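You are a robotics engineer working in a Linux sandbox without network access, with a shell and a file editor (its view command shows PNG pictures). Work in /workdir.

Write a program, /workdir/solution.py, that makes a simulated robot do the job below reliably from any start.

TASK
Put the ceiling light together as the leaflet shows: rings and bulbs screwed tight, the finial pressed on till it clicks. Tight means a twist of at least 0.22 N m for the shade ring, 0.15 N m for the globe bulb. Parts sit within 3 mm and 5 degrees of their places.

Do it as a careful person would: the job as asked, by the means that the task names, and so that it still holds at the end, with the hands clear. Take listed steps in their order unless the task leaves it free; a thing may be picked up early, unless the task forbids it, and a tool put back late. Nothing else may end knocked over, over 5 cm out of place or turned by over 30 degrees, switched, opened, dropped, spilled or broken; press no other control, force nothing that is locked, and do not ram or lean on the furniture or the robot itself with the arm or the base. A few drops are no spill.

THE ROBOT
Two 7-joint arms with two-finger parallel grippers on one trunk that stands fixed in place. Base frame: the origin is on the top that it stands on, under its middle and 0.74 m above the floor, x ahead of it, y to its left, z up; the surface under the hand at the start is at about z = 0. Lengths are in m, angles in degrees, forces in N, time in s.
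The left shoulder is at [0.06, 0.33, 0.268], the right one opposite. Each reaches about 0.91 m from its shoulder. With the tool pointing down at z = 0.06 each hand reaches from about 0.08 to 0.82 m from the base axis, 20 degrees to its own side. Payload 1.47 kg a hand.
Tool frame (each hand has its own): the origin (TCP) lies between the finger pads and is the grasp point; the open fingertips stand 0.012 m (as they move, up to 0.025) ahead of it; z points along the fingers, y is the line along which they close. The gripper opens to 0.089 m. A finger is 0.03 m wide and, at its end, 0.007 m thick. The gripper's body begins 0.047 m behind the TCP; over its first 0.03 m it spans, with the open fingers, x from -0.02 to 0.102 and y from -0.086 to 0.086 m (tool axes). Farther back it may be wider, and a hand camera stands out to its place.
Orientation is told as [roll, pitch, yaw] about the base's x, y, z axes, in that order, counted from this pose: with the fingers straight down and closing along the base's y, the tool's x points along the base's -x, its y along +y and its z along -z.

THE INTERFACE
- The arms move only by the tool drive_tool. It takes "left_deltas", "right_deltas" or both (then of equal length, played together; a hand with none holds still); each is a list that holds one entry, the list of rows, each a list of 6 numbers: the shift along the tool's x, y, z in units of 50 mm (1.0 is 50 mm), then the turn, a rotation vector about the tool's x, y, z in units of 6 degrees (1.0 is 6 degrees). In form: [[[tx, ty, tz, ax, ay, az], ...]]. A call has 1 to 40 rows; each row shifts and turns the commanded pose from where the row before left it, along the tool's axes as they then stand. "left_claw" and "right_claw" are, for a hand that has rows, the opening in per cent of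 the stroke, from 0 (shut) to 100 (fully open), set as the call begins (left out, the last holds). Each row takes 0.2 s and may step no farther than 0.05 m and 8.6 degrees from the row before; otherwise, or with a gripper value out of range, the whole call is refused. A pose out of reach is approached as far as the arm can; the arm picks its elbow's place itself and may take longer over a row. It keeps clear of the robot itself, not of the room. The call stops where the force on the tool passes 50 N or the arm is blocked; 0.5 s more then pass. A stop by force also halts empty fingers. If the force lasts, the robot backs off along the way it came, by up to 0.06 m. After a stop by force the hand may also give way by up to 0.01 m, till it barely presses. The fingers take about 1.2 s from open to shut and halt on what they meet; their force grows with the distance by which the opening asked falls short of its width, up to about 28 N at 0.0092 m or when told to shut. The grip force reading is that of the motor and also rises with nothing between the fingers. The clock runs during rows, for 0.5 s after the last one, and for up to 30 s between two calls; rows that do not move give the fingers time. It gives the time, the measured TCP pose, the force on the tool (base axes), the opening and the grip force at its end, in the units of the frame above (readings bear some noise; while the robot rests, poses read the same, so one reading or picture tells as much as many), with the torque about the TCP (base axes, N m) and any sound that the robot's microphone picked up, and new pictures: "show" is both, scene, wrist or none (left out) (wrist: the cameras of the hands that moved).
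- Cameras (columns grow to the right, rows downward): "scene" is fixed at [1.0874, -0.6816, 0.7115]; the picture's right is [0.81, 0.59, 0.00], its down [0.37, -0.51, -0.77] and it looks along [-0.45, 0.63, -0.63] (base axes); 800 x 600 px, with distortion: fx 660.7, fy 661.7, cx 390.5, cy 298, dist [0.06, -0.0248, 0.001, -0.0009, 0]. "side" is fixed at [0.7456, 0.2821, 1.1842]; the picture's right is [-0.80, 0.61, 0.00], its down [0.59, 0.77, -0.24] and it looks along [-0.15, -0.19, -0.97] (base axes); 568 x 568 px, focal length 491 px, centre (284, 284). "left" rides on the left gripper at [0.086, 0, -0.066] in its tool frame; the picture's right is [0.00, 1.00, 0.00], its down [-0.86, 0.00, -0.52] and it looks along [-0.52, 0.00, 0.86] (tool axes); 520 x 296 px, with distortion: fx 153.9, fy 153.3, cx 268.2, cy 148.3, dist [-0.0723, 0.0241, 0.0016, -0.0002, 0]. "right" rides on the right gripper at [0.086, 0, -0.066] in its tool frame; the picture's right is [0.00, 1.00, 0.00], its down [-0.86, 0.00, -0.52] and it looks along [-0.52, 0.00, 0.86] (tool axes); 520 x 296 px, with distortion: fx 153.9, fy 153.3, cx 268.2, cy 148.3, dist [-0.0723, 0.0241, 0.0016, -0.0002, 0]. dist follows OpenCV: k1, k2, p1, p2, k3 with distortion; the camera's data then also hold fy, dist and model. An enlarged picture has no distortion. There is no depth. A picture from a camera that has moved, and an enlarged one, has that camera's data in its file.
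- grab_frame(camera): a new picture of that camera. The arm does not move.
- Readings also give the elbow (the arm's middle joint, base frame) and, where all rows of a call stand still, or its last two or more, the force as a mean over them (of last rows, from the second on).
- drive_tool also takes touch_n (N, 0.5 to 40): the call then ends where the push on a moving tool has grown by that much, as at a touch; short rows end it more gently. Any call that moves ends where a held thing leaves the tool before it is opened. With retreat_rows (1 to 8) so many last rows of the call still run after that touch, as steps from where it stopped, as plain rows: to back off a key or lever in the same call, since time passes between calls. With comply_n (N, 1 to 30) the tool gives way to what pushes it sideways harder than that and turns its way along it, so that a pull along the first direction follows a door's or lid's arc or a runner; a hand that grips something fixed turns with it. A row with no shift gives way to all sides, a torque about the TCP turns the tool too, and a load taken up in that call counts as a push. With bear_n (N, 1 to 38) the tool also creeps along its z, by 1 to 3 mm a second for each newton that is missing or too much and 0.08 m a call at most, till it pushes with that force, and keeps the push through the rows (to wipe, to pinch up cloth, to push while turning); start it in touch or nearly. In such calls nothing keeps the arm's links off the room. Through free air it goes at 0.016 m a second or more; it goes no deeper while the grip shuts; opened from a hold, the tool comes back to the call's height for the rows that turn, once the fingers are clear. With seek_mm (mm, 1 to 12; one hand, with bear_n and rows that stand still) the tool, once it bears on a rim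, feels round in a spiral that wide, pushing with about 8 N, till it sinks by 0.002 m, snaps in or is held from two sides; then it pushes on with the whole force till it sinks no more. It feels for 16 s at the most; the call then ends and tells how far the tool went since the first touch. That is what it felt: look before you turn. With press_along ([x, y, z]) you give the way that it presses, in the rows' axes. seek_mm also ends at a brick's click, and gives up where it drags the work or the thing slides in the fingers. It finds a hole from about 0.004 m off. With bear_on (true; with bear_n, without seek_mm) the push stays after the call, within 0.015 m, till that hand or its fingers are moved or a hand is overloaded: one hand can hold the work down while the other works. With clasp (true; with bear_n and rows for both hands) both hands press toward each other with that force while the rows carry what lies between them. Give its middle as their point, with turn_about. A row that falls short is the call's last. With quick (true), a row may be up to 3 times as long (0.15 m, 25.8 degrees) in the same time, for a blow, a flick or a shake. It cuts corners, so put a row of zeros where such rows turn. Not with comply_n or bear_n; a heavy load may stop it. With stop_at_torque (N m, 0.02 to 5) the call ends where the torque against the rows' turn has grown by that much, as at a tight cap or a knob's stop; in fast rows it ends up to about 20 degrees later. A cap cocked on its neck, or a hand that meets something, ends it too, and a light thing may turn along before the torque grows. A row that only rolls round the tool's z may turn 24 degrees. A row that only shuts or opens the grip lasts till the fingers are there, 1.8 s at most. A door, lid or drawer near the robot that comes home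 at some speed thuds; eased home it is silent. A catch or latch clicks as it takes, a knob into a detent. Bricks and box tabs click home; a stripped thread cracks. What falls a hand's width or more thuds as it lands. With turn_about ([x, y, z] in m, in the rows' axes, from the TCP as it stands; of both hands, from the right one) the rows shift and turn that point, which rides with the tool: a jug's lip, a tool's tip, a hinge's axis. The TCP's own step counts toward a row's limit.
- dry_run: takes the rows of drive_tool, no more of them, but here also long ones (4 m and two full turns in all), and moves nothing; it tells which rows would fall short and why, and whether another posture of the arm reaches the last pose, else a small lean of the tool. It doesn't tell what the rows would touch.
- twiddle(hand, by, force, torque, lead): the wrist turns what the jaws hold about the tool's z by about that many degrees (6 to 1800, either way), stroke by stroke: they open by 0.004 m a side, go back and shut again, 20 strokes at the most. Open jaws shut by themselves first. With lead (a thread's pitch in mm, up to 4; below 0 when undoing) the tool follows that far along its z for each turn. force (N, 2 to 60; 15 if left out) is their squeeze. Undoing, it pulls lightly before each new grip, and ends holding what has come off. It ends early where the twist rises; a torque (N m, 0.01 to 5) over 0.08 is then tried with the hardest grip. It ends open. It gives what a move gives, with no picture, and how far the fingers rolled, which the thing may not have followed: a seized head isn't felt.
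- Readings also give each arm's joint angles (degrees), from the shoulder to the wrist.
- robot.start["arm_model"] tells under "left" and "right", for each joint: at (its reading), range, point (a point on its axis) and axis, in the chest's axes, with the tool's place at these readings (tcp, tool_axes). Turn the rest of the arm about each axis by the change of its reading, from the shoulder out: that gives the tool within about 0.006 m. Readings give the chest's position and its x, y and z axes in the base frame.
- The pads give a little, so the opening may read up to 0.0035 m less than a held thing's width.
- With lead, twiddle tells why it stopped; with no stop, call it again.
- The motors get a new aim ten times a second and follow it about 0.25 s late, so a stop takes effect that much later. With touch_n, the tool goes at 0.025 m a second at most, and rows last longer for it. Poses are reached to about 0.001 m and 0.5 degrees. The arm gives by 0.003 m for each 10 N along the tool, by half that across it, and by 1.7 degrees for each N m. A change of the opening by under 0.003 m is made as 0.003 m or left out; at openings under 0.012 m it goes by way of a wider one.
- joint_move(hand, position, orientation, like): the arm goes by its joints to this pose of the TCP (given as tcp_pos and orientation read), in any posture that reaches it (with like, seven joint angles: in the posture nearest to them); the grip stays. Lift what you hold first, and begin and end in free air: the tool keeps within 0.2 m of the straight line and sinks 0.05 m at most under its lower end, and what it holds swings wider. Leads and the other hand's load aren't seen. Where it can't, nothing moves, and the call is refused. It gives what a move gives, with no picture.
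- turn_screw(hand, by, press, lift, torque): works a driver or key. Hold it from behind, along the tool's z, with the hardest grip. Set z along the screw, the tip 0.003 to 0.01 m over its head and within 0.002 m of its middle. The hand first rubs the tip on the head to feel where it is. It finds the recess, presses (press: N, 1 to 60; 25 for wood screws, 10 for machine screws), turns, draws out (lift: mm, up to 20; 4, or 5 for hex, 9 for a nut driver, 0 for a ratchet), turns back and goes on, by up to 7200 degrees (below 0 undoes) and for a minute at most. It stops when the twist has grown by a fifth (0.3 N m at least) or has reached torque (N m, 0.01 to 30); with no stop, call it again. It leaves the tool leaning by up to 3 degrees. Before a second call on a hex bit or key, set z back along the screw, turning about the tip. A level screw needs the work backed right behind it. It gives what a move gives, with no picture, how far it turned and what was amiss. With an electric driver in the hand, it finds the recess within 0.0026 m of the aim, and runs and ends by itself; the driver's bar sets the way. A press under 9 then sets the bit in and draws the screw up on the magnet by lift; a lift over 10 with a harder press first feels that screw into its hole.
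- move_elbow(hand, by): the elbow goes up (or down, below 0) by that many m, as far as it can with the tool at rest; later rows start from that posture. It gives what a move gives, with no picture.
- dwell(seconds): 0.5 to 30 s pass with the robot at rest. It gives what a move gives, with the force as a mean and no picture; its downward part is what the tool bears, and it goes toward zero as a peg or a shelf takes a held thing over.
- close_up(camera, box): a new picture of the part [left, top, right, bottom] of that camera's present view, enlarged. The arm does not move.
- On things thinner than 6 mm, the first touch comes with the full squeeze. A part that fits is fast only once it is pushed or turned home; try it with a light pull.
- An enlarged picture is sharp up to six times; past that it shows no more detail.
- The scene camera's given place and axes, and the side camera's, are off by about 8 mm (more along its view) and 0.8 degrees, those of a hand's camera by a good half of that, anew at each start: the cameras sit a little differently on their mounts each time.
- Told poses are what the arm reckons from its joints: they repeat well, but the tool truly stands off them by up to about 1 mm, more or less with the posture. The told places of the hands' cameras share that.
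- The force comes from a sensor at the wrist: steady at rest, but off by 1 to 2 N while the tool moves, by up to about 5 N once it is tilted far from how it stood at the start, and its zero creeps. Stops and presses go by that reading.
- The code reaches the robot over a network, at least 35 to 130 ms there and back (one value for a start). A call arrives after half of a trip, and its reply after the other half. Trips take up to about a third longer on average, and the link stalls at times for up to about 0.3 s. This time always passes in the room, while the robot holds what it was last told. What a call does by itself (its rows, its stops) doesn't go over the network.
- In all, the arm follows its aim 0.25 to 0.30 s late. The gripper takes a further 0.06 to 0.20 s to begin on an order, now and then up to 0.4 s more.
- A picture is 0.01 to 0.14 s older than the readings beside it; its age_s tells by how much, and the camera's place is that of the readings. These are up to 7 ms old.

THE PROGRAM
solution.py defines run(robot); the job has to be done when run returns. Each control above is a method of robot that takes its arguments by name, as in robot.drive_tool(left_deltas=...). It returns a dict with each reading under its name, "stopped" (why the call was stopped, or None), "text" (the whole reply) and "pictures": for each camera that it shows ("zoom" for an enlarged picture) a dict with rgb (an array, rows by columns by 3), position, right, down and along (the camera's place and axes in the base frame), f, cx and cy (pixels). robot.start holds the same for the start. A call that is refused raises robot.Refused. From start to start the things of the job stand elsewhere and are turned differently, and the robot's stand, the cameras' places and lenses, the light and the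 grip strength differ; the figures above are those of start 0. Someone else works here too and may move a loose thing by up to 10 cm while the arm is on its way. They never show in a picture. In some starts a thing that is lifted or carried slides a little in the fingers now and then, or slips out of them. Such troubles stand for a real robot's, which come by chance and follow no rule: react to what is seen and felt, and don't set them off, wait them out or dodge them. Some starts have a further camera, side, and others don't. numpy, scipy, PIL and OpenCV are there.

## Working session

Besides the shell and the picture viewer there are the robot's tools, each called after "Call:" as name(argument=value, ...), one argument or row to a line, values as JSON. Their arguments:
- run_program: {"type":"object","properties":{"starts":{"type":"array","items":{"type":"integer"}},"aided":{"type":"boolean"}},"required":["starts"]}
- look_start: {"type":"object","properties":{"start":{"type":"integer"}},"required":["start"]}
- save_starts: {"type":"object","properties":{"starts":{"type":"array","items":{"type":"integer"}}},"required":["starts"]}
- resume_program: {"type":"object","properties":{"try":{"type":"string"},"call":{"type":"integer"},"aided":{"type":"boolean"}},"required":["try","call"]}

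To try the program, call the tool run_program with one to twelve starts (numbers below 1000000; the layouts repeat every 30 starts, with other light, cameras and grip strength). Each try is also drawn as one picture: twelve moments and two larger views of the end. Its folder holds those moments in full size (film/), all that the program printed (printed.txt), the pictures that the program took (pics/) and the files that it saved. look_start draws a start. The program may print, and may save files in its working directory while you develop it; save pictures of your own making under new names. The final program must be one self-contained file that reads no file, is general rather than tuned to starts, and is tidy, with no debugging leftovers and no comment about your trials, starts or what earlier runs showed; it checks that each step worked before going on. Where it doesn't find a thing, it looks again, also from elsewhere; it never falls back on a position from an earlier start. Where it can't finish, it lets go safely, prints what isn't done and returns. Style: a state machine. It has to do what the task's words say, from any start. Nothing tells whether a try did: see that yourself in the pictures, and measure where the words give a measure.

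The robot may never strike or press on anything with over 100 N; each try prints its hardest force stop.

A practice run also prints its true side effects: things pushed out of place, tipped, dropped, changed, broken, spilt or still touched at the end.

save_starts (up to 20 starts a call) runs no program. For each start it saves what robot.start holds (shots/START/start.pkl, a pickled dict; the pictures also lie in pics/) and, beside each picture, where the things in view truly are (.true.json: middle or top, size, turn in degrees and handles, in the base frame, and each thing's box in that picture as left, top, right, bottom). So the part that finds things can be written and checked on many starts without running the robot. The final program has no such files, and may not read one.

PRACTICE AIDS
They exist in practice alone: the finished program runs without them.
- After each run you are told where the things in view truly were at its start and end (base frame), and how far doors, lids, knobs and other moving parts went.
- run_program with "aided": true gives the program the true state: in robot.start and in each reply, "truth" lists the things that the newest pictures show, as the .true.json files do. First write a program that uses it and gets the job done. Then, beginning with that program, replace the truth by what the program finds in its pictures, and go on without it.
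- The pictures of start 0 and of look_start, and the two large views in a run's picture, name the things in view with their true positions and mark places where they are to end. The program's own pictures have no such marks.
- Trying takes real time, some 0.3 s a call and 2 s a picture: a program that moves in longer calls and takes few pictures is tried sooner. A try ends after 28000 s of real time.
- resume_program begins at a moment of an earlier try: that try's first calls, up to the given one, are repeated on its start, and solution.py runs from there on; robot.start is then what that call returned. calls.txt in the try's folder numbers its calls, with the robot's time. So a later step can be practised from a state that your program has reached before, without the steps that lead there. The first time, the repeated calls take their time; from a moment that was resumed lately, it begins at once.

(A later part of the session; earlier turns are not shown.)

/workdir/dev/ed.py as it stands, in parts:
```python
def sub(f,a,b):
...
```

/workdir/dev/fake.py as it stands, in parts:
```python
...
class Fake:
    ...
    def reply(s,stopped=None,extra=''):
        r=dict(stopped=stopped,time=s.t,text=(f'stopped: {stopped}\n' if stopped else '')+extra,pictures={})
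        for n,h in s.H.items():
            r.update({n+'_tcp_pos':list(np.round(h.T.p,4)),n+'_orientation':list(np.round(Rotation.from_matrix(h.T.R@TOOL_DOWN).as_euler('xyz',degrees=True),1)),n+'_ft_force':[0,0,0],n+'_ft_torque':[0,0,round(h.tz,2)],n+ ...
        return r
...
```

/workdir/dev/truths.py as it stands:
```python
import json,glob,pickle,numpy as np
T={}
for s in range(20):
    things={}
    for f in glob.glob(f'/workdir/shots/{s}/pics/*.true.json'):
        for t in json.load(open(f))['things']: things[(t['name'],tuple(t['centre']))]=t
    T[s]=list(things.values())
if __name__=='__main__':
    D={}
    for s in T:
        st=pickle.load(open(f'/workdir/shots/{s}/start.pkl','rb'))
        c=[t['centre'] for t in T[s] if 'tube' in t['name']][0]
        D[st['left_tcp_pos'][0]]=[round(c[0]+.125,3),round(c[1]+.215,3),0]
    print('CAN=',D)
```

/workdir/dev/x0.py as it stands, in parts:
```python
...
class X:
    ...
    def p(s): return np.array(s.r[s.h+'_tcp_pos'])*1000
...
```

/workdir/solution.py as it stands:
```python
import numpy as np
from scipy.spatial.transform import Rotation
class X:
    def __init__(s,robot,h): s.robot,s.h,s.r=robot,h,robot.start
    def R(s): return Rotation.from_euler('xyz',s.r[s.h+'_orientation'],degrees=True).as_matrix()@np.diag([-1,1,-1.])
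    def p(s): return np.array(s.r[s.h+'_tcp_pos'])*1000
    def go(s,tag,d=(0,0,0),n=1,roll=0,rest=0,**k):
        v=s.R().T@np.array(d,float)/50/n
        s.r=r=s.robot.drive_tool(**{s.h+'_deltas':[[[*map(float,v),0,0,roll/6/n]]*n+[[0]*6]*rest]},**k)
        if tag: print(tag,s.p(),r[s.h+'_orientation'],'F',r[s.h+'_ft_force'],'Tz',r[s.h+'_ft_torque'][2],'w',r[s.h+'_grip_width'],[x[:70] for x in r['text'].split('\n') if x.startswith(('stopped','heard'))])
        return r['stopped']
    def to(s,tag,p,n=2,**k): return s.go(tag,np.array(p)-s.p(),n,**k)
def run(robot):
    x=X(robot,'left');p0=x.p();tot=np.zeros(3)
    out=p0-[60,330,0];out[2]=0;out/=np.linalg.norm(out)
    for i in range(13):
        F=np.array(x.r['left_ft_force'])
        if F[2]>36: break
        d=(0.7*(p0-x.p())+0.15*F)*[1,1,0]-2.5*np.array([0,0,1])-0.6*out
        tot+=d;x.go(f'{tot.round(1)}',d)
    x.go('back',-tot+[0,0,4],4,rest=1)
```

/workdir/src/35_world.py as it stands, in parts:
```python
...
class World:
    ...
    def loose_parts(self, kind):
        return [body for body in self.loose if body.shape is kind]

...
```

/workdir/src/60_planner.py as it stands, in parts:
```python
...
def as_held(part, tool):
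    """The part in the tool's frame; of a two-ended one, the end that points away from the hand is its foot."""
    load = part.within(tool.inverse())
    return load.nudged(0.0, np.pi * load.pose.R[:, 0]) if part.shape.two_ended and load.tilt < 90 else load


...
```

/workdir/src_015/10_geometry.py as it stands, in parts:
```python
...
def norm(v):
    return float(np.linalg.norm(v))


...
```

```bash
cd /workdir && cat dev/fake.py dev/trace.py dev/show.py dev/build.sh dev/ed.py dev/raw.py
```

```text
exec(open('/workdir/dev/lib.py').read())
exec(compile(open('/workdir/dev/trace.py').read(),'/workdir/dev/trace.py','exec'))
from truths import T
K={k.name:k for k in LEAFLET_ORDER}
def layout(s,seed=0):
    rng=np.random.default_rng(seed*100+s);w=World()
    c=np.array([t['centre'] for t in T[s] if 'tube' in t['name']][0])+[.125,.215,0];c[2]=.012
    w._set_lamp(Pose(c))
    t=([t for t in T[s] if 'leaf' in t['name']] or [dict(centre=[.2,0],yaw=90)])[0]
    w.leaflet=[LEAFLET.within(Pose([*t['centre'][:2],0],spin(UP,t['yaw']-90))*Pose([.092,0,0]))]
    from scipy.spatial import cKDTree
    for t in sorted(T[s],key=lambda t:t.get('tilt',0)):
        if t['name'] in K:
            k=K[t['name']];best=None
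            tree=cKDTree(np.concatenate([b.skin(.005) for b in w.bodies() if b.shape is not WORK_BOARD.shape])) if t['tilt'] else None
            for a in rng.permutation(np.arange(0,360,7)):
                R=aligning(UP,heading(a,90-t['tilt']));b=Body(k,Pose(np.array(t['centre'])-R[:,2]*k.height/2,R))
                if not t['tilt']: best=(0,b);break
                bad=max(abs(w.headroom(b.skin(.003)))-.001,0)+.01*(tree.query(b.skin(.004))[0]<.003).sum()
                if best is None or bad<best[0]: best=(bad,b)
            b=best[1];w.loose.append(b.within(Pose(-np.clip(w.headroom(b.skin(.003)),-.001,.001)*UP)))
    return w
class Fake:
    class Refused(Exception): pass
    def __init__(s,n,seed=0):
        s.start=pickle.load(open(f'/workdir/shots/{n}/start.pkl','rb'));s.w=layout(n,seed);s.t=0;s.H={}
        rng=np.random.default_rng(n);s.errs={c:Pose(rng.normal(0,.002,3),turn(rng.normal(0,.005,3))) for c in ('left','right','scene')}
        for a in Rig(s).arms: s.H[a.side]=type('H',(),dict(T=a.pose,q=a.joints,w=.0888,m=a.model,mount=a.camera_mount,held=None,tz=0,part=None))()
        s.over={};s.snapped=False
    def reply(s,stopped=None,extra=''):
        r=dict(stopped=stopped,time=s.t,text=(f'stopped: {stopped}\n' if stopped else '')+extra,pictures={})
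        for n,h in s.H.items():
            r.update({n+'_tcp_pos':list(np.round(h.T.p,4)),n+'_orientation':list(np.round(Rotation.from_matrix(h.T.R@TOOL_DOWN).as_euler('xyz',degrees=True),1)),n+'_ft_force':[0,0,0],n+'_ft_torque':[0,0,round(h.tz,2)],n+'_grip_width':round(h.w,4),n+'_joint angles':list(h.q)})
        return r
    def parts(s): return s.w.loose+[h.held.within(h.T) for h in s.H.values() if h.held]
    def bump(s,h,what):
        P=np.concatenate([b.skin(.005) for b in s.w.bodies() if b.shape is not WORK_BOARD.shape and norm(b.middle-h.T.p)<b.shape.reach+.2] +[np.zeros((0,3))])
        L=h.T.inward(P);c=clearance(L[L[:,2]<.03],hand_boxes(round(h.w,4)))
        if c<.0003 or s.w.headroom(h.T.outward(hand_corners(round(h.w,4))))<0: print('   !!BUMP',what,h.T.p*1000)
    def dwell(s,seconds): s.t+=seconds;return s.reply()
    def joint_move(s,hand,position,orientation,like):
        h=s.H[hand];q0=h.q;zs=[]
        for q in np.linspace(q0,like,8): h.T=h.m.forward(q)[0];s.bump(h,'fly');zs.append(h.T.p[2])
        assert min(zs)>min(zs[0],zs[-1])-.05
        s.t+=1+abs(q0-like).max()/50;h.q=np.array(like);h.T=Pose(position,tool_axes(*orientation[::-1]));return s.reply()
    def seat(s,b):
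        for p in b.shape.posts:
            x,y,z=(s.w.frame*p.pose).inward(b.pose.p)
            if np.hypot(x,y)<.02: return p,np.hypot(x,y),z
        return None,0,0
    def drive_tool(s,touch_n=None,bear_n=None,seek_mm=None,press_along=None,stop_at_torque=None,turn_about=(0,0,0),**k):
        n='left' if 'left_deltas' in k else 'right';h=s.H[n];rows=np.array(k[n+'_deltas'][0]);json.dumps(k);assert 1<=len(rows)<=40
        if n+'_claw' in k:
            w=k[n+'_claw']/100*.089;s.t+=1
            if h.held and w>h.w:
                b=h.held.within(h.T);p,d,z=s.seat(b)
                if p and z<p.shape.height: b=Body(b.shape,Pose((s.w.frame*p.pose).outward([0,0,min(z,b.shape.home+b.shape.thread)])))
                s.w.loose.append(b);h.held=None;h.tz=0
            if not h.held:
                h.w,w0=w,h.w
                for b in s.w.loose:
                    L=h.T.inward(b.skin(.002));L=L[(abs(L[:,0])<.015)&(abs(L[:,1])<w0/2)&(abs(L[:,2])<.023)]
                    if w==0 and len(L) and L[:,2].min()<.021:
                        s.w.loose.remove(b);h.held=as_held(b,h.T);h.w=b.shape.width
                        if not s.seat(b)[0]: h.held=h.held.within(Pose([0,-(L[:,1].max()+L[:,1].min())/2,0]))
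                        break
        A=Pose(turn_about);stopped=None
        for i,row in enumerate(rows):
            assert norm(row[:3])<=1.0001 and norm(row[3:])*6<=(24 if not row[:5].any() else 8.6),row
            T1=h.T*A*Pose(row[:3]*.05,turn(np.radians(row[3:]*6)))*A.inverse();s.t+=.2
            if h.held:
                b=h.held.within(T1);p,d,z=s.seat(b);kd=b.shape
                if p:
                    key=(kd,p);o=s.over.setdefault(key,-kd.thread/max(kd.pitch,1e-9)*360)
                    if kd.pitch and z<kd.home+kd.thread+.002 and row[5]>0:
                        s.over[key]=o=o+row[5]*6
                        if stop_at_torque and o>4: s.over[key]=o=4;stopped='torque'
                        h.tz=max(o,0)*.03
                    low=p.shape.height if d>.002 and z>p.shape.height-.006 else kd.home+max(-o,0)/360*kd.pitch
                    if seek_mm and d<seek_mm*MM+.001:
                        T1=T1.shifted(np.append(((s.w.frame*p.pose).p-b.pose.p)[:2],0));low=kd.home+kd.thread;stopped='sank'
                    if z<low-1e-4 or bear_n:
                        T1=T1.shifted((low-z)*UP)
                        if not bear_n and (touch_n or z<low-.003): stopped='touch' if touch_n else 'FORCE 50'
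            h.T=T1;q=h.m.solve(T1,h.q,0)
            if q is None or abs(q-h.q).max()>40: print('   !!NO IK',h.q,q);stopped='blocked'
            else: h.q=q
            if i%3==0 or i==len(rows)-1: s.bump(h,'drive')
            if stopped: break
        s.t+=.6
        return s.reply(stopped,'heard: snap' if bear_n and bear_n>20 and not h.held else '')
    def close_up(s,camera,box):
        p0=s.start['pictures'][camera];Hh,W=p0['rgb'].shape[:2];json.dumps(box)
        assert 0<=box[0]<box[2]<=W and 0<=box[1]<box[3]<=Hh,box
        told=camera_pose(p0) if camera=='scene' else s.H[camera].T*s.H[camera].mount
        k=min(W/(box[2]-box[0]),Hh/(box[3]-box[1]))*.95
        pic=dict(position=told.p,right=told.R[:,0],down=told.R[:,1],along=told.R[:,2],f=p0['f']*k,cx=W/2+k*(p0['cx']-(box[0]+box[2])/2),cy=Hh/2+k*(p0['cy']-(box[1]+box[3])/2),rgb=p0['rgb'])
        cam=Camera(camera,p0);cam.mount_error=s.errs[camera]
        v=View(cam,pic,[b for h in s.H.values() for b in [x.within(h.T) for x in hand_boxes(round(h.w,4))]+h.m.limbs(h.q)])
        st=2 if camera=='scene' else 1
        B=[b for b in s.w.lamp(s.w.frame)+s.w.fixtures+s.w.leaflet+s.parts() if v.may_show(b)]
        m=np.concatenate([v.expected(g+(st-1)/2,B)[1] for g in np.array_split(v.grid(st),12)])
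        pic['rgb']=np.clip(cv2.GaussianBlur(cv2.resize(colour_of(TONES)[m].astype(np.float32),(W,Hh)),(0,0),.8),0,255).astype(np.uint8)
        return dict(text='',stopped=None,pictures=dict(zoom=pic),truth=[dict(name=b.shape.name,centre=b.middle,tilt=round(b.tilt)) for b in s.parts()]+[dict(name='lamp canopy',centre=s.w.frame.p+.056*UP,tilt=0)])
if __name__=='__main__':
    rec=traced(Fake(int(sys.argv[1])));Job(rec).run();print('cpu',time.process_time(),'pictures',sum(e[0]=='close_up' for e in rec.log))


# ---- development trace (not part of the final program)
import pickle, time, sys, traceback
np.set_printoptions(precision=1, suppress=True, linewidth=250)
class Recorder:
    def __init__(s, robot):
        s._r, s.start, s.Refused, s.log, s.truth, s.t = robot, robot.start, robot.Refused, [], [], 0
        s.log.append(('start', {}, s._slim(robot.start)))
    def _slim(s, r):
        return {k: ({c: {**{a: b for a, b in p.items() if a != 'rgb'}} for c, p in v.items()} if k == 'pictures' else v) for k, v in r.items()}
    def __getattr__(s, name):
        def call(**k):
            try: r = getattr(s._r, name)(**k)
            except s.Refused as e:
                s.log.append((name, k, str(e))); print('   REFUSED', name, e); raise
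            s.log.append((name, k, s._slim(r))); s.t = r.get('time', s.t)
            if r.get('truth'): s.truth = (s.truth + [r['truth']])[-3:]
            extra = [x[:110] for x in r['text'].split('\n') if x.startswith(('stopped', 'heard', 'the '))]
            if extra and name != 'close_up':
                h = k.get('hand') or ('left' if 'left_deltas' in k else 'right')
                print(f"     #{len(s.log)-1}", {a: b for a, b in k.items() if a in ('touch_n', 'bear_n', 'seek_mm')}, 'z', r[h+'_tcp_pos'][2], 'F', r[h+'_ft_force'], 'Tz', r[h+'_ft_torque'][2], 'w', r[h+'_grip_width'], extra)
            return r
        return call
    def err(s, body, name=None):
        ts = [t for tr in s.truth[::-1] for t in tr if t['name'] == (name or body.shape.name)]
        if not ts: return f'at {body.middle*1000} tilt {body.tilt:.1f}'
        t = min(ts, key=lambda t: norm(body.middle - t['centre']))
        return f"at {body.middle*1000} err {(body.middle - t['centre'])*1000} tilt {body.tilt:.1f}/{t['tilt']}"
def traced(robot):
    global refine
    rec = Recorder(robot); last = {}
    def wrap(cls, name, before=None, after=None):
        f = getattr(cls, name); f = getattr(f, 'raw', f)
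        def g(self, *a, **k):
            if before: before(self, *a)
            try: r = f(self, *a, **k)
            except Setback as e:
                if before: print('   SETBACK', name, e)
                raise
            if after: after(self, r, *a)
            return r
        g.raw = f; setattr(cls, name, g)
    raw = getattr(refine, 'raw', refine)
    def refine(*a, **k):
        last['fit'] = raw(*a, **k); return last['fit']
    refine.raw = raw
    def att(tool): return f"lean {angle_between(tool.axis,-UP):.0f}>{bearing_of(tool.axis):.0f} yaw {bearing_of(-tool.R[:,0]):.0f}"
    notes = dict(
        survey=lambda j, r: print('   lamp', j.world.frame.p*1000, 'leaflet', len(j.world.leaflet), 'missing', [j.world.missing(k) for k in LEAFLET_ORDER], [(c.mount_error.p*1000, np.degrees(rotvec_of(c.mount_error.R))) for c in j.rig.cameras.values()]),
        choose=lambda j, r: r is State.APPROACH and print('== PICK', j.kind.name, j.pick.arm.side, j.pick.part.middle*1000, f'tilt {j.pick.part.tilt:.0f} cost {j.pick.cost:.1f}', att(j.pick.tool), f'open {j.pick.opening:.3f}'),
        insert=lambda j, r: print(f'   inserted {(j.height - j.kind.home - j.kind.thread)*1000:.1f}', att(j.arm.pose), 'post', j.place.post.pose.p[:2]*1000),
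        check=lambda j, r: print('   checked', rec.err(last['fit'][0]), 'off', (last['fit'][0].middle - j.kind.at_home(j.post).middle)*1000, f"sup {last['fit'][1].support:.2f} fastened {j.fastened} fitted {len(j.world.fitted)}"))
    for st in State:
        if st is not State.DONE:
            wrap(Job, st.value, lambda j, n=st.value: print(f' [{rec.t:.0f}s #{len(rec.log)}] {n}'), notes.get(st.value))
    wrap(Job, 'measure_load', None, lambda j, r, *a: print('   load', j.load.point(j.kind.waist)*1000, f'slant {slant(j.load):.1f} w {j.arm.width}', rec.err(j.load.within(j.arm.pose)), f"sup {last['fit'][1].support:.2f}"))
    wrap(Job, 'tighten', None, lambda j, r, *a: print('   tighten', r, [e[2][j.arm.side+'_ft_torque'][2] for e in list(itertools.takewhile(lambda e: not e[2]['stopped'], rec.log[::-1]))[::-1]], 'z', j.arm.pose.p[2]))
    wrap(World, 'follow', None, lambda w, r, *a: print('   follow', r and rec.err(r), f"sup {last['fit'][1].support:.2f}"))
    wrap(World, 'register', None, lambda w, r, *a: print(f'   register {r:.2f} yaw {bearing_of(w.frame.R[:,0]):.1f}', rec.err(Body(Block((1, 1, 112), 0), w.frame), 'lamp canopy')))
    wrap(World, '_admit', None, lambda w, r, b: b in w.loose and print('   found', b.shape.name, rec.err(b), f"sup {last['fit'][1].support:.2f}"))
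    return rec
def run(robot):
    rec = traced(robot)
    try: Job(rec).run()
    except Exception: traceback.print_exc(file=sys.stdout)
    pickle.dump(rec.log, open('log.pkl', 'wb'))
    print('cpu', time.process_time(), 'sim', rec.t)
    print(' ' * 3000)
"""show.py RUNPREFIX [starts] [-a]: one line per pick (only unusual ones without -a)"""
import sys,re,glob
al='-a' in sys.argv;args=[a for a in sys.argv[1:] if a!='-a']
def vec(s,k):
    m=re.search(k+r' ?\[([^\]]*)\]',s);return [float(x) for x in m.group(1).replace(',',' ').split()] if m else None
def mag(s,k):
    v=vec(s,k);return f'{(v[0]**2+v[1]**2)**.5:.1f}' if v else ''
def g(p,s):
    m=re.search(p,s);return m.group(1) if m else ''
for d in sorted(glob.glob(f'/workdir/runs/{args[0]}_start*'),key=lambda d:int(d.split('start')[1])):
    if args[1:] and d.split('start')[1] not in args[1:]: continue
    rows=[['']];t='';tw=[];low=[]
    for l in open(d+'/printed.txt'):
        l=l.replace('np.float64(','').rstrip();s=l.strip();r=rows[-1];sup=g(r'sup 0?([\d.]+)',s)
        if not s: continue
        if re.match(r'\[\d+s',s):
            t=g(r'(#\d+)',s)
            if s.split()[-1] in('search','press','survey','relocate'): r.append(s.split()[-1]+('!' if s.endswith(('search','relocate')) else ''))
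        elif s.startswith('== PICK'): rows.append([t+' '+g(r'(\w+ [lr])\w+ \[',s)+' '+','.join(f'{x:.0f}' for x in vec(s,''))+' t'+g(r'tilt (\d+)',s)+' l'+g(r'lean (\d+)',s)])
        elif s.startswith('lamp'): r.append(g(r'(leaflet.*?\])',s))
        elif s.startswith('follow'): r.append('f'+('None' if 'None' in s else mag(s,'err'))+'/'+sup+'!'*(float(sup)<.5))
        elif s.startswith('found') and len(rows)>1: r.append('found!'+s.split(' at ')[0][-6:]+' '+','.join(f'{x:.0f}' for x in vec(s,'at'))+' e'+mag(s,'err'))
        elif s.startswith('found') and mag(s,'err') and float(mag(s,'err'))>3: r.append('!'+s[:90])
        elif s.startswith('load'): r.append('L'+mag(s,'err')+'/'+sup+'!'*(float(sup)<.5))
        elif s.startswith('register'):
            if float(s.split()[1])<.55: r.append('reg!'+s.split()[1])
        elif s.startswith('inserted'): r.append('ins'+s.split()[1]+' l'+g(r'lean (\d+)',s))
        elif s.startswith('tighten'):
            v=re.findall(r'-?\d\.\d+',s.split(' z ')[0]);r.append(f"T{s.split()[1][0]}{len(v)}:{v[-1] if v else ''}"+'!'*('False' in s));tw+=v[-1:]
        elif s.startswith('checked'): r.append('chk'+mag(s,'off')+f",{vec(s,'off')[2]} t"+g(r'tilt ([\d.]+)',s)+'/'+sup+' n'+s.split()[-1]+'!'*(float(sup)<.45))
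        elif 'SETBACK' in s or 'REFUSED' in s: r.append('!'+t+s[7:110])
        elif s.startswith('#'):
            if 'seek_mm' in s: r.append('seek!'+g(r"\['.*?: (.{0,25})",s))
            elif 'heard' in s: r.append(g(r'heard: (\w+)',s)+'!'*('snap' not in s))
            elif 'as much as was asked' not in s and 'torque grew' not in s: r.append('!'+s.split()[0]+g(r"\['(.*)",s)[:110])
        elif not s.startswith('found'): r.append('!'+s[:160])
    print('=====',d[14:],'twists',*tw)
    prev=None
    for r in rows:
        o=[]
        for x in r:
            if not o or re.sub(r'#\d+','',x)!=re.sub(r'#\d+','',o[-1]): o.append(x)
        x=' '.join(o)
        if al or '!' in x: print(x[:600])
cd /workdir; cat src/*.py > solution.py; [ "$1" = final ] || cat dev/trace.py $1 >> solution.py; python3 -m py_compile solution.py; wc -l solution.py
def sub(f,a,b):
    import glob
    f=glob.glob(f'/workdir/src/{f}*')[0] if f.isdigit() else '/workdir/'+f
    s=open(f).read()
    if isinstance(a,tuple):
        assert s.count(a[0])==1,(f,a[0],s.count(a[0]))
        i=s.index(a[0]);j=s.index(a[1],i+len(a[0])) if a[1] else len(s);s=s[:i]+b+s[j:]
    else:
        assert s.count(a)==1,(f,a,s.count(a));s=s.replace(a,b)
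    open(f,'w').write(s)
import sys,pickle,numpy as np
log=pickle.load(open(f'/workdir/runs/{sys.argv[1]}/log.pkl','rb'))
for rng in sys.argv[2:]:
    a,b=map(int,rng.split('-'))
    for i in range(a,min(b+1,len(log))):
        n,k,r=log[i]
        if n in('close_up','start'): continue
        if isinstance(r,str): print(i,n,r);continue
        h=k.get('hand') or ('left' if 'left_deltas' in k else 'right' if 'right_deltas' in k else h)
        d=np.array(k[h+'_deltas'][0]) if n=='drive_tool' else None
        s=f"{len(d)}r {','.join(f'{x:.0f}' if abs(x)>5 else f'{x:.1f}' if abs(x)>.05 else '0' for x in d.sum(0)*[50,50,50,6,6,6])}" if d is not None else n
        ex=[x for x in r['text'].split('\n') if x.startswith(('stopped','heard','the '))]
        f=lambda v,m=1,p=1:','.join(f'{x*m:.{p}f}' for x in v)
        print(i,f"{r['time']:.0f}s",s,*[f"{a.split('_')[-1 if 'claw' in a else 0]}={b:.2g}" for a,b in k.items() if isinstance(b,(int,float))],'| p',f(r[h+'_tcp_pos'],1000),'o',f(r[h+'_orientation']),'F',f(r[h+'_ft_force']),'T',f(r[h+'_ft_torque'],1,2),'w',f"{r[h+'_grip_width']*1000:.1f}",*[x[:18]+'..'+x.split(':',1)[-1][:34] for x in ex])
    print()
```

```bash
cd /workdir && python3 - <<'E'
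exec(open('dev/ed.py').read())
sub('dev/fake.py',"return s.reply(stopped,'heard: snap' if bear_n and bear_n>20 and not h.held else '')","return s.reply(stopped,'heard: snap' if h.w<.002 and not h.held and h.T.p[2]<.163 and norm((h.T.p-s.w.frame.p)[:2])<.01 else '')")
sub('dev/fake.py',"key=(kd,p);o=s.over.setdefault(key,-kd.thread/max(kd.pitch,1e-9)*360)","key=(kd,p);mis=kd is BULB and SOCKETS.index(p)!=h.ident\n                    if mis: key=(kd,p,h.ident);s.over[key]=0\n                    o=s.over.setdefault(key,-kd.thread/max(kd.pitch,1e-9)*360)")
sub('dev/fake.py',"if kd.pitch and z<kd.home+kd.thread+.002 and row[5]>0:","if kd.pitch and not mis and z<kd.home+kd.thread+.002 and row[5]>0:")
sub('dev/fake.py',"s.w.loose.remove(b);h.held=as_held(b,h.T);","s.w.loose.remove(b);h.ident=getattr(b,'ident',None);h.held=as_held(b,h.T);")
sub('dev/fake.py',"s.w.loose.append(b);h.held=None;","b.ident=h.ident;s.w.loose.append(b);h.held=None;")
sub('dev/fake.py',"s.over={};s.snapped=False","s.over={};s.snapped=False\n        for i,b in enumerate(s.w.loose_parts(BULB)): b.ident=(1,0,2)[i]")
E
export OMP_NUM_THREADS=1; (python3 dev/fake.py 14 > tmp/f14.txt 2>&1 &) ; python3 dev/fake.py 17 > tmp/f17.txt 2>&1; sleep 20; for f in tmp/f14.txt tmp/f17.txt; do echo == $f; grep -E "PICK|SETBACK|!!|Trace|Error|put together|Not fitted|cpu|set_aside" $f | cut -c1-150 | uniq -c | tail -40; done
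```

```text
== tmp/f14.txt
      1 == PICK socket sleeve right [ 717.7 -213.3   29.1] tilt 0 cost 2.0 lean 0>0 yaw -105 open 0.069
      1 == PICK socket sleeve right [ 626.7 -207.3   29.1] tilt 0 cost 2.8 lean 0>0 yaw -120 open 0.069
      1 == PICK socket sleeve right [ 505.6 -185.    29.2] tilt 1 cost 4.1 lean 0>0 yaw -120 open 0.069
      1 == PICK stem tube right [ 424.6 -185.    53. ] tilt 0 cost 4.0 lean 0>0 yaw 180 open 0.038
      1 == PICK finial left [680.1 411.5  28.5] tilt 0 cost 2.7 lean 0>0 yaw -135 open 0.042
      1    !!BUMP drive [549.9  30.2 170.8]
      1    !!BUMP drive [549.9  30.2 167.2]
      1    !!BUMP drive [549.3  30.6 164.7]
      1    !!BUMP drive [549.2  30.6 162.2]
      1    !!BUMP drive [549.4  30.5 164.4]
      1    !!BUMP drive [549.9  30.2 171.2]
      1 == PICK enamel shade left [478.2 414.7  27.2] tilt 0 cost 0.2 lean 15>-120 yaw 150 open 0.025
      1 == PICK enamel shade right [ 398.4 -348.    27.2] tilt 0 cost 0.2 lean 15>-180 yaw 90 open 0.025
      1 == PICK enamel shade right [ 670.4 -402.5   27.2] tilt 0 cost 0.7 lean 15>-45 yaw 45 open 0.025
      1 == PICK shade ring left [674.2 333.6  20. ] tilt 0 cost 3.2 lean 0>0 yaw -135 open 0.072
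      1 == PICK shade ring left [648.3 503.6   8.1] tilt 0 cost 4.1 lean 0>0 yaw -105 open 0.072
      1 == PICK shade ring left [400.  267.1  20. ] tilt 0 cost 5.0 lean 0>0 yaw -165 open 0.072
      1 == PICK globe bulb left [565.2 234.7  50.1] tilt 1 cost 3.3 lean 0>0 yaw 150 open 0.065
      1 == PICK globe bulb left [509.  301.8  31.5] tilt 79 cost 8.0 lean 30>128 yaw -52 open 0.065
      1 == PICK globe bulb left [596.9 111.2 109.2] tilt 0 cost 4.2 lean 0>0 yaw -90 open 0.065
== tmp/f17.txt
      1 == PICK socket sleeve right [ 710.  -154.    29.1] tilt 0 cost 2.0 lean 0>0 yaw -90 open 0.069
      1 == PICK socket sleeve right [ 589.1 -184.8   29.1] tilt 0 cost 2.7 lean 0>0 yaw -75 open 0.069
      1 == PICK socket sleeve right [ 502.  -164.4   29.1] tilt 0 cost 4.3 lean 0>0 yaw -105 open 0.069
      1 == PICK stem tube right [ 426.  -185.8   53. ] tilt 0 cost 4.0 lean 0>0 yaw -30 open 0.038
      1 == PICK finial left [674.6 467.9  23.4] tilt 93 cost 5.6 lean 50>-20 yaw -20 open 0.042
      1    !!BUMP drive [550.1  30.  170.7]
      1    !!BUMP drive [550.1  30.  167.1]
      1    !!BUMP drive [549.5  30.4 164.6]
      1    !!BUMP drive [549.4  30.4 162.1]
      1    !!BUMP drive [549.6  30.3 164.4]
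      1    !!BUMP drive [550.1  30.  171.1]
      1 == PICK enamel shade left [465.8 384.4  27.2] tilt 0 cost 0.2 lean 15>-120 yaw 150 open 0.025
      1 == PICK enamel shade right [ 387.6 -310.1   27.2] tilt 0 cost 0.2 lean 15>-180 yaw 90 open 0.025
      1 == PICK enamel shade right [ 582.9 -373.6   27.3] tilt 0 cost 0.8 lean 15>-46 yaw 45 open 0.025
      1 == PICK shade ring left [679.  325.9  20.1] tilt 0 cost 3.2 lean 0>0 yaw -135 open 0.072
      1 == PICK shade ring left [593.6 412.2  20.1] tilt 0 cost 4.1 lean 0>0 yaw -165 open 0.072
      1 == PICK shade ring left [594.1 325.2  20.2] tilt 0 cost 4.9 lean 0>0 yaw -120 open 0.072
      1 == PICK globe bulb left [527.2 257.   31.3] tilt 78 cost 9.9 lean 46>24 yaw 172 open 0.065
      1 == PICK globe bulb left [596.7 111.4 116. ] tilt 0 cost 2.6 lean 0>0 yaw -165 open 0.065
      1 == PICK globe bulb left [433.2 258.2  31.3] tilt 78 cost 9.7 lean 50>-92 yaw -92 open 0.065
      1 == PICK globe bulb left [455.8  30.  115.7] tilt 0 cost 4.5 lean 0>0 yaw 120 open 0.065
      1 == PICK globe bulb left [354.  278.7  19.3] tilt 78 cost 18.0 lean 52>-141 yaw 67 open 0.055
      1    !!BUMP drive [362.  299.9  50.9]
      1 == PICK globe bulb right [597.6 -51.7 115.7] tilt 0 cost 2.9 lean 0>0 yaw 180 open 0.065
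      1 The light is put together.
      1 cpu 126.806207354 pictures 221
```

```bash
cd /workdir; grep -E "PICK|SETBACK|!!|Trace|Error|put together|Not fitted|cpu|set_aside" tmp/f14.txt | cut -c1-150 | uniq -c | tail -12; pgrep -af fake.py; sh dev/build.sh
```

```text
      1 == PICK enamel shade left [478.2 414.7  27.2] tilt 0 cost 0.2 lean 15>-120 yaw 150 open 0.025
      1 == PICK enamel shade right [ 398.4 -348.    27.2] tilt 0 cost 0.2 lean 15>-180 yaw 90 open 0.025
      1 == PICK enamel shade right [ 670.4 -402.5   27.2] tilt 0 cost 0.7 lean 15>-45 yaw 45 open 0.025
      1 == PICK shade ring left [674.2 333.6  20. ] tilt 0 cost 3.2 lean 0>0 yaw -135 open 0.072
      1 == PICK shade ring left [648.3 503.6   8.1] tilt 0 cost 4.1 lean 0>0 yaw -105 open 0.072
      1 == PICK shade ring left [400.  267.1  20. ] tilt 0 cost 5.0 lean 0>0 yaw -165 open 0.072
      1 == PICK globe bulb left [565.2 234.7  50.1] tilt 1 cost 3.3 lean 0>0 yaw 150 open 0.065
      1 == PICK globe bulb left [509.  301.8  31.5] tilt 79 cost 8.0 lean 30>128 yaw -52 open 0.065
      1 == PICK globe bulb left [596.9 111.2 109.2] tilt 0 cost 4.2 lean 0>0 yaw -90 open 0.065
     16    SETBACK choose no globe bulb lies so that it can be taken
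      1 Not fitted: 1 x globe bulb. Last trouble: no globe bulb lies so that it can be taken.
      1 cpu 265.743167655 pictures 188
1770 solution.py
```

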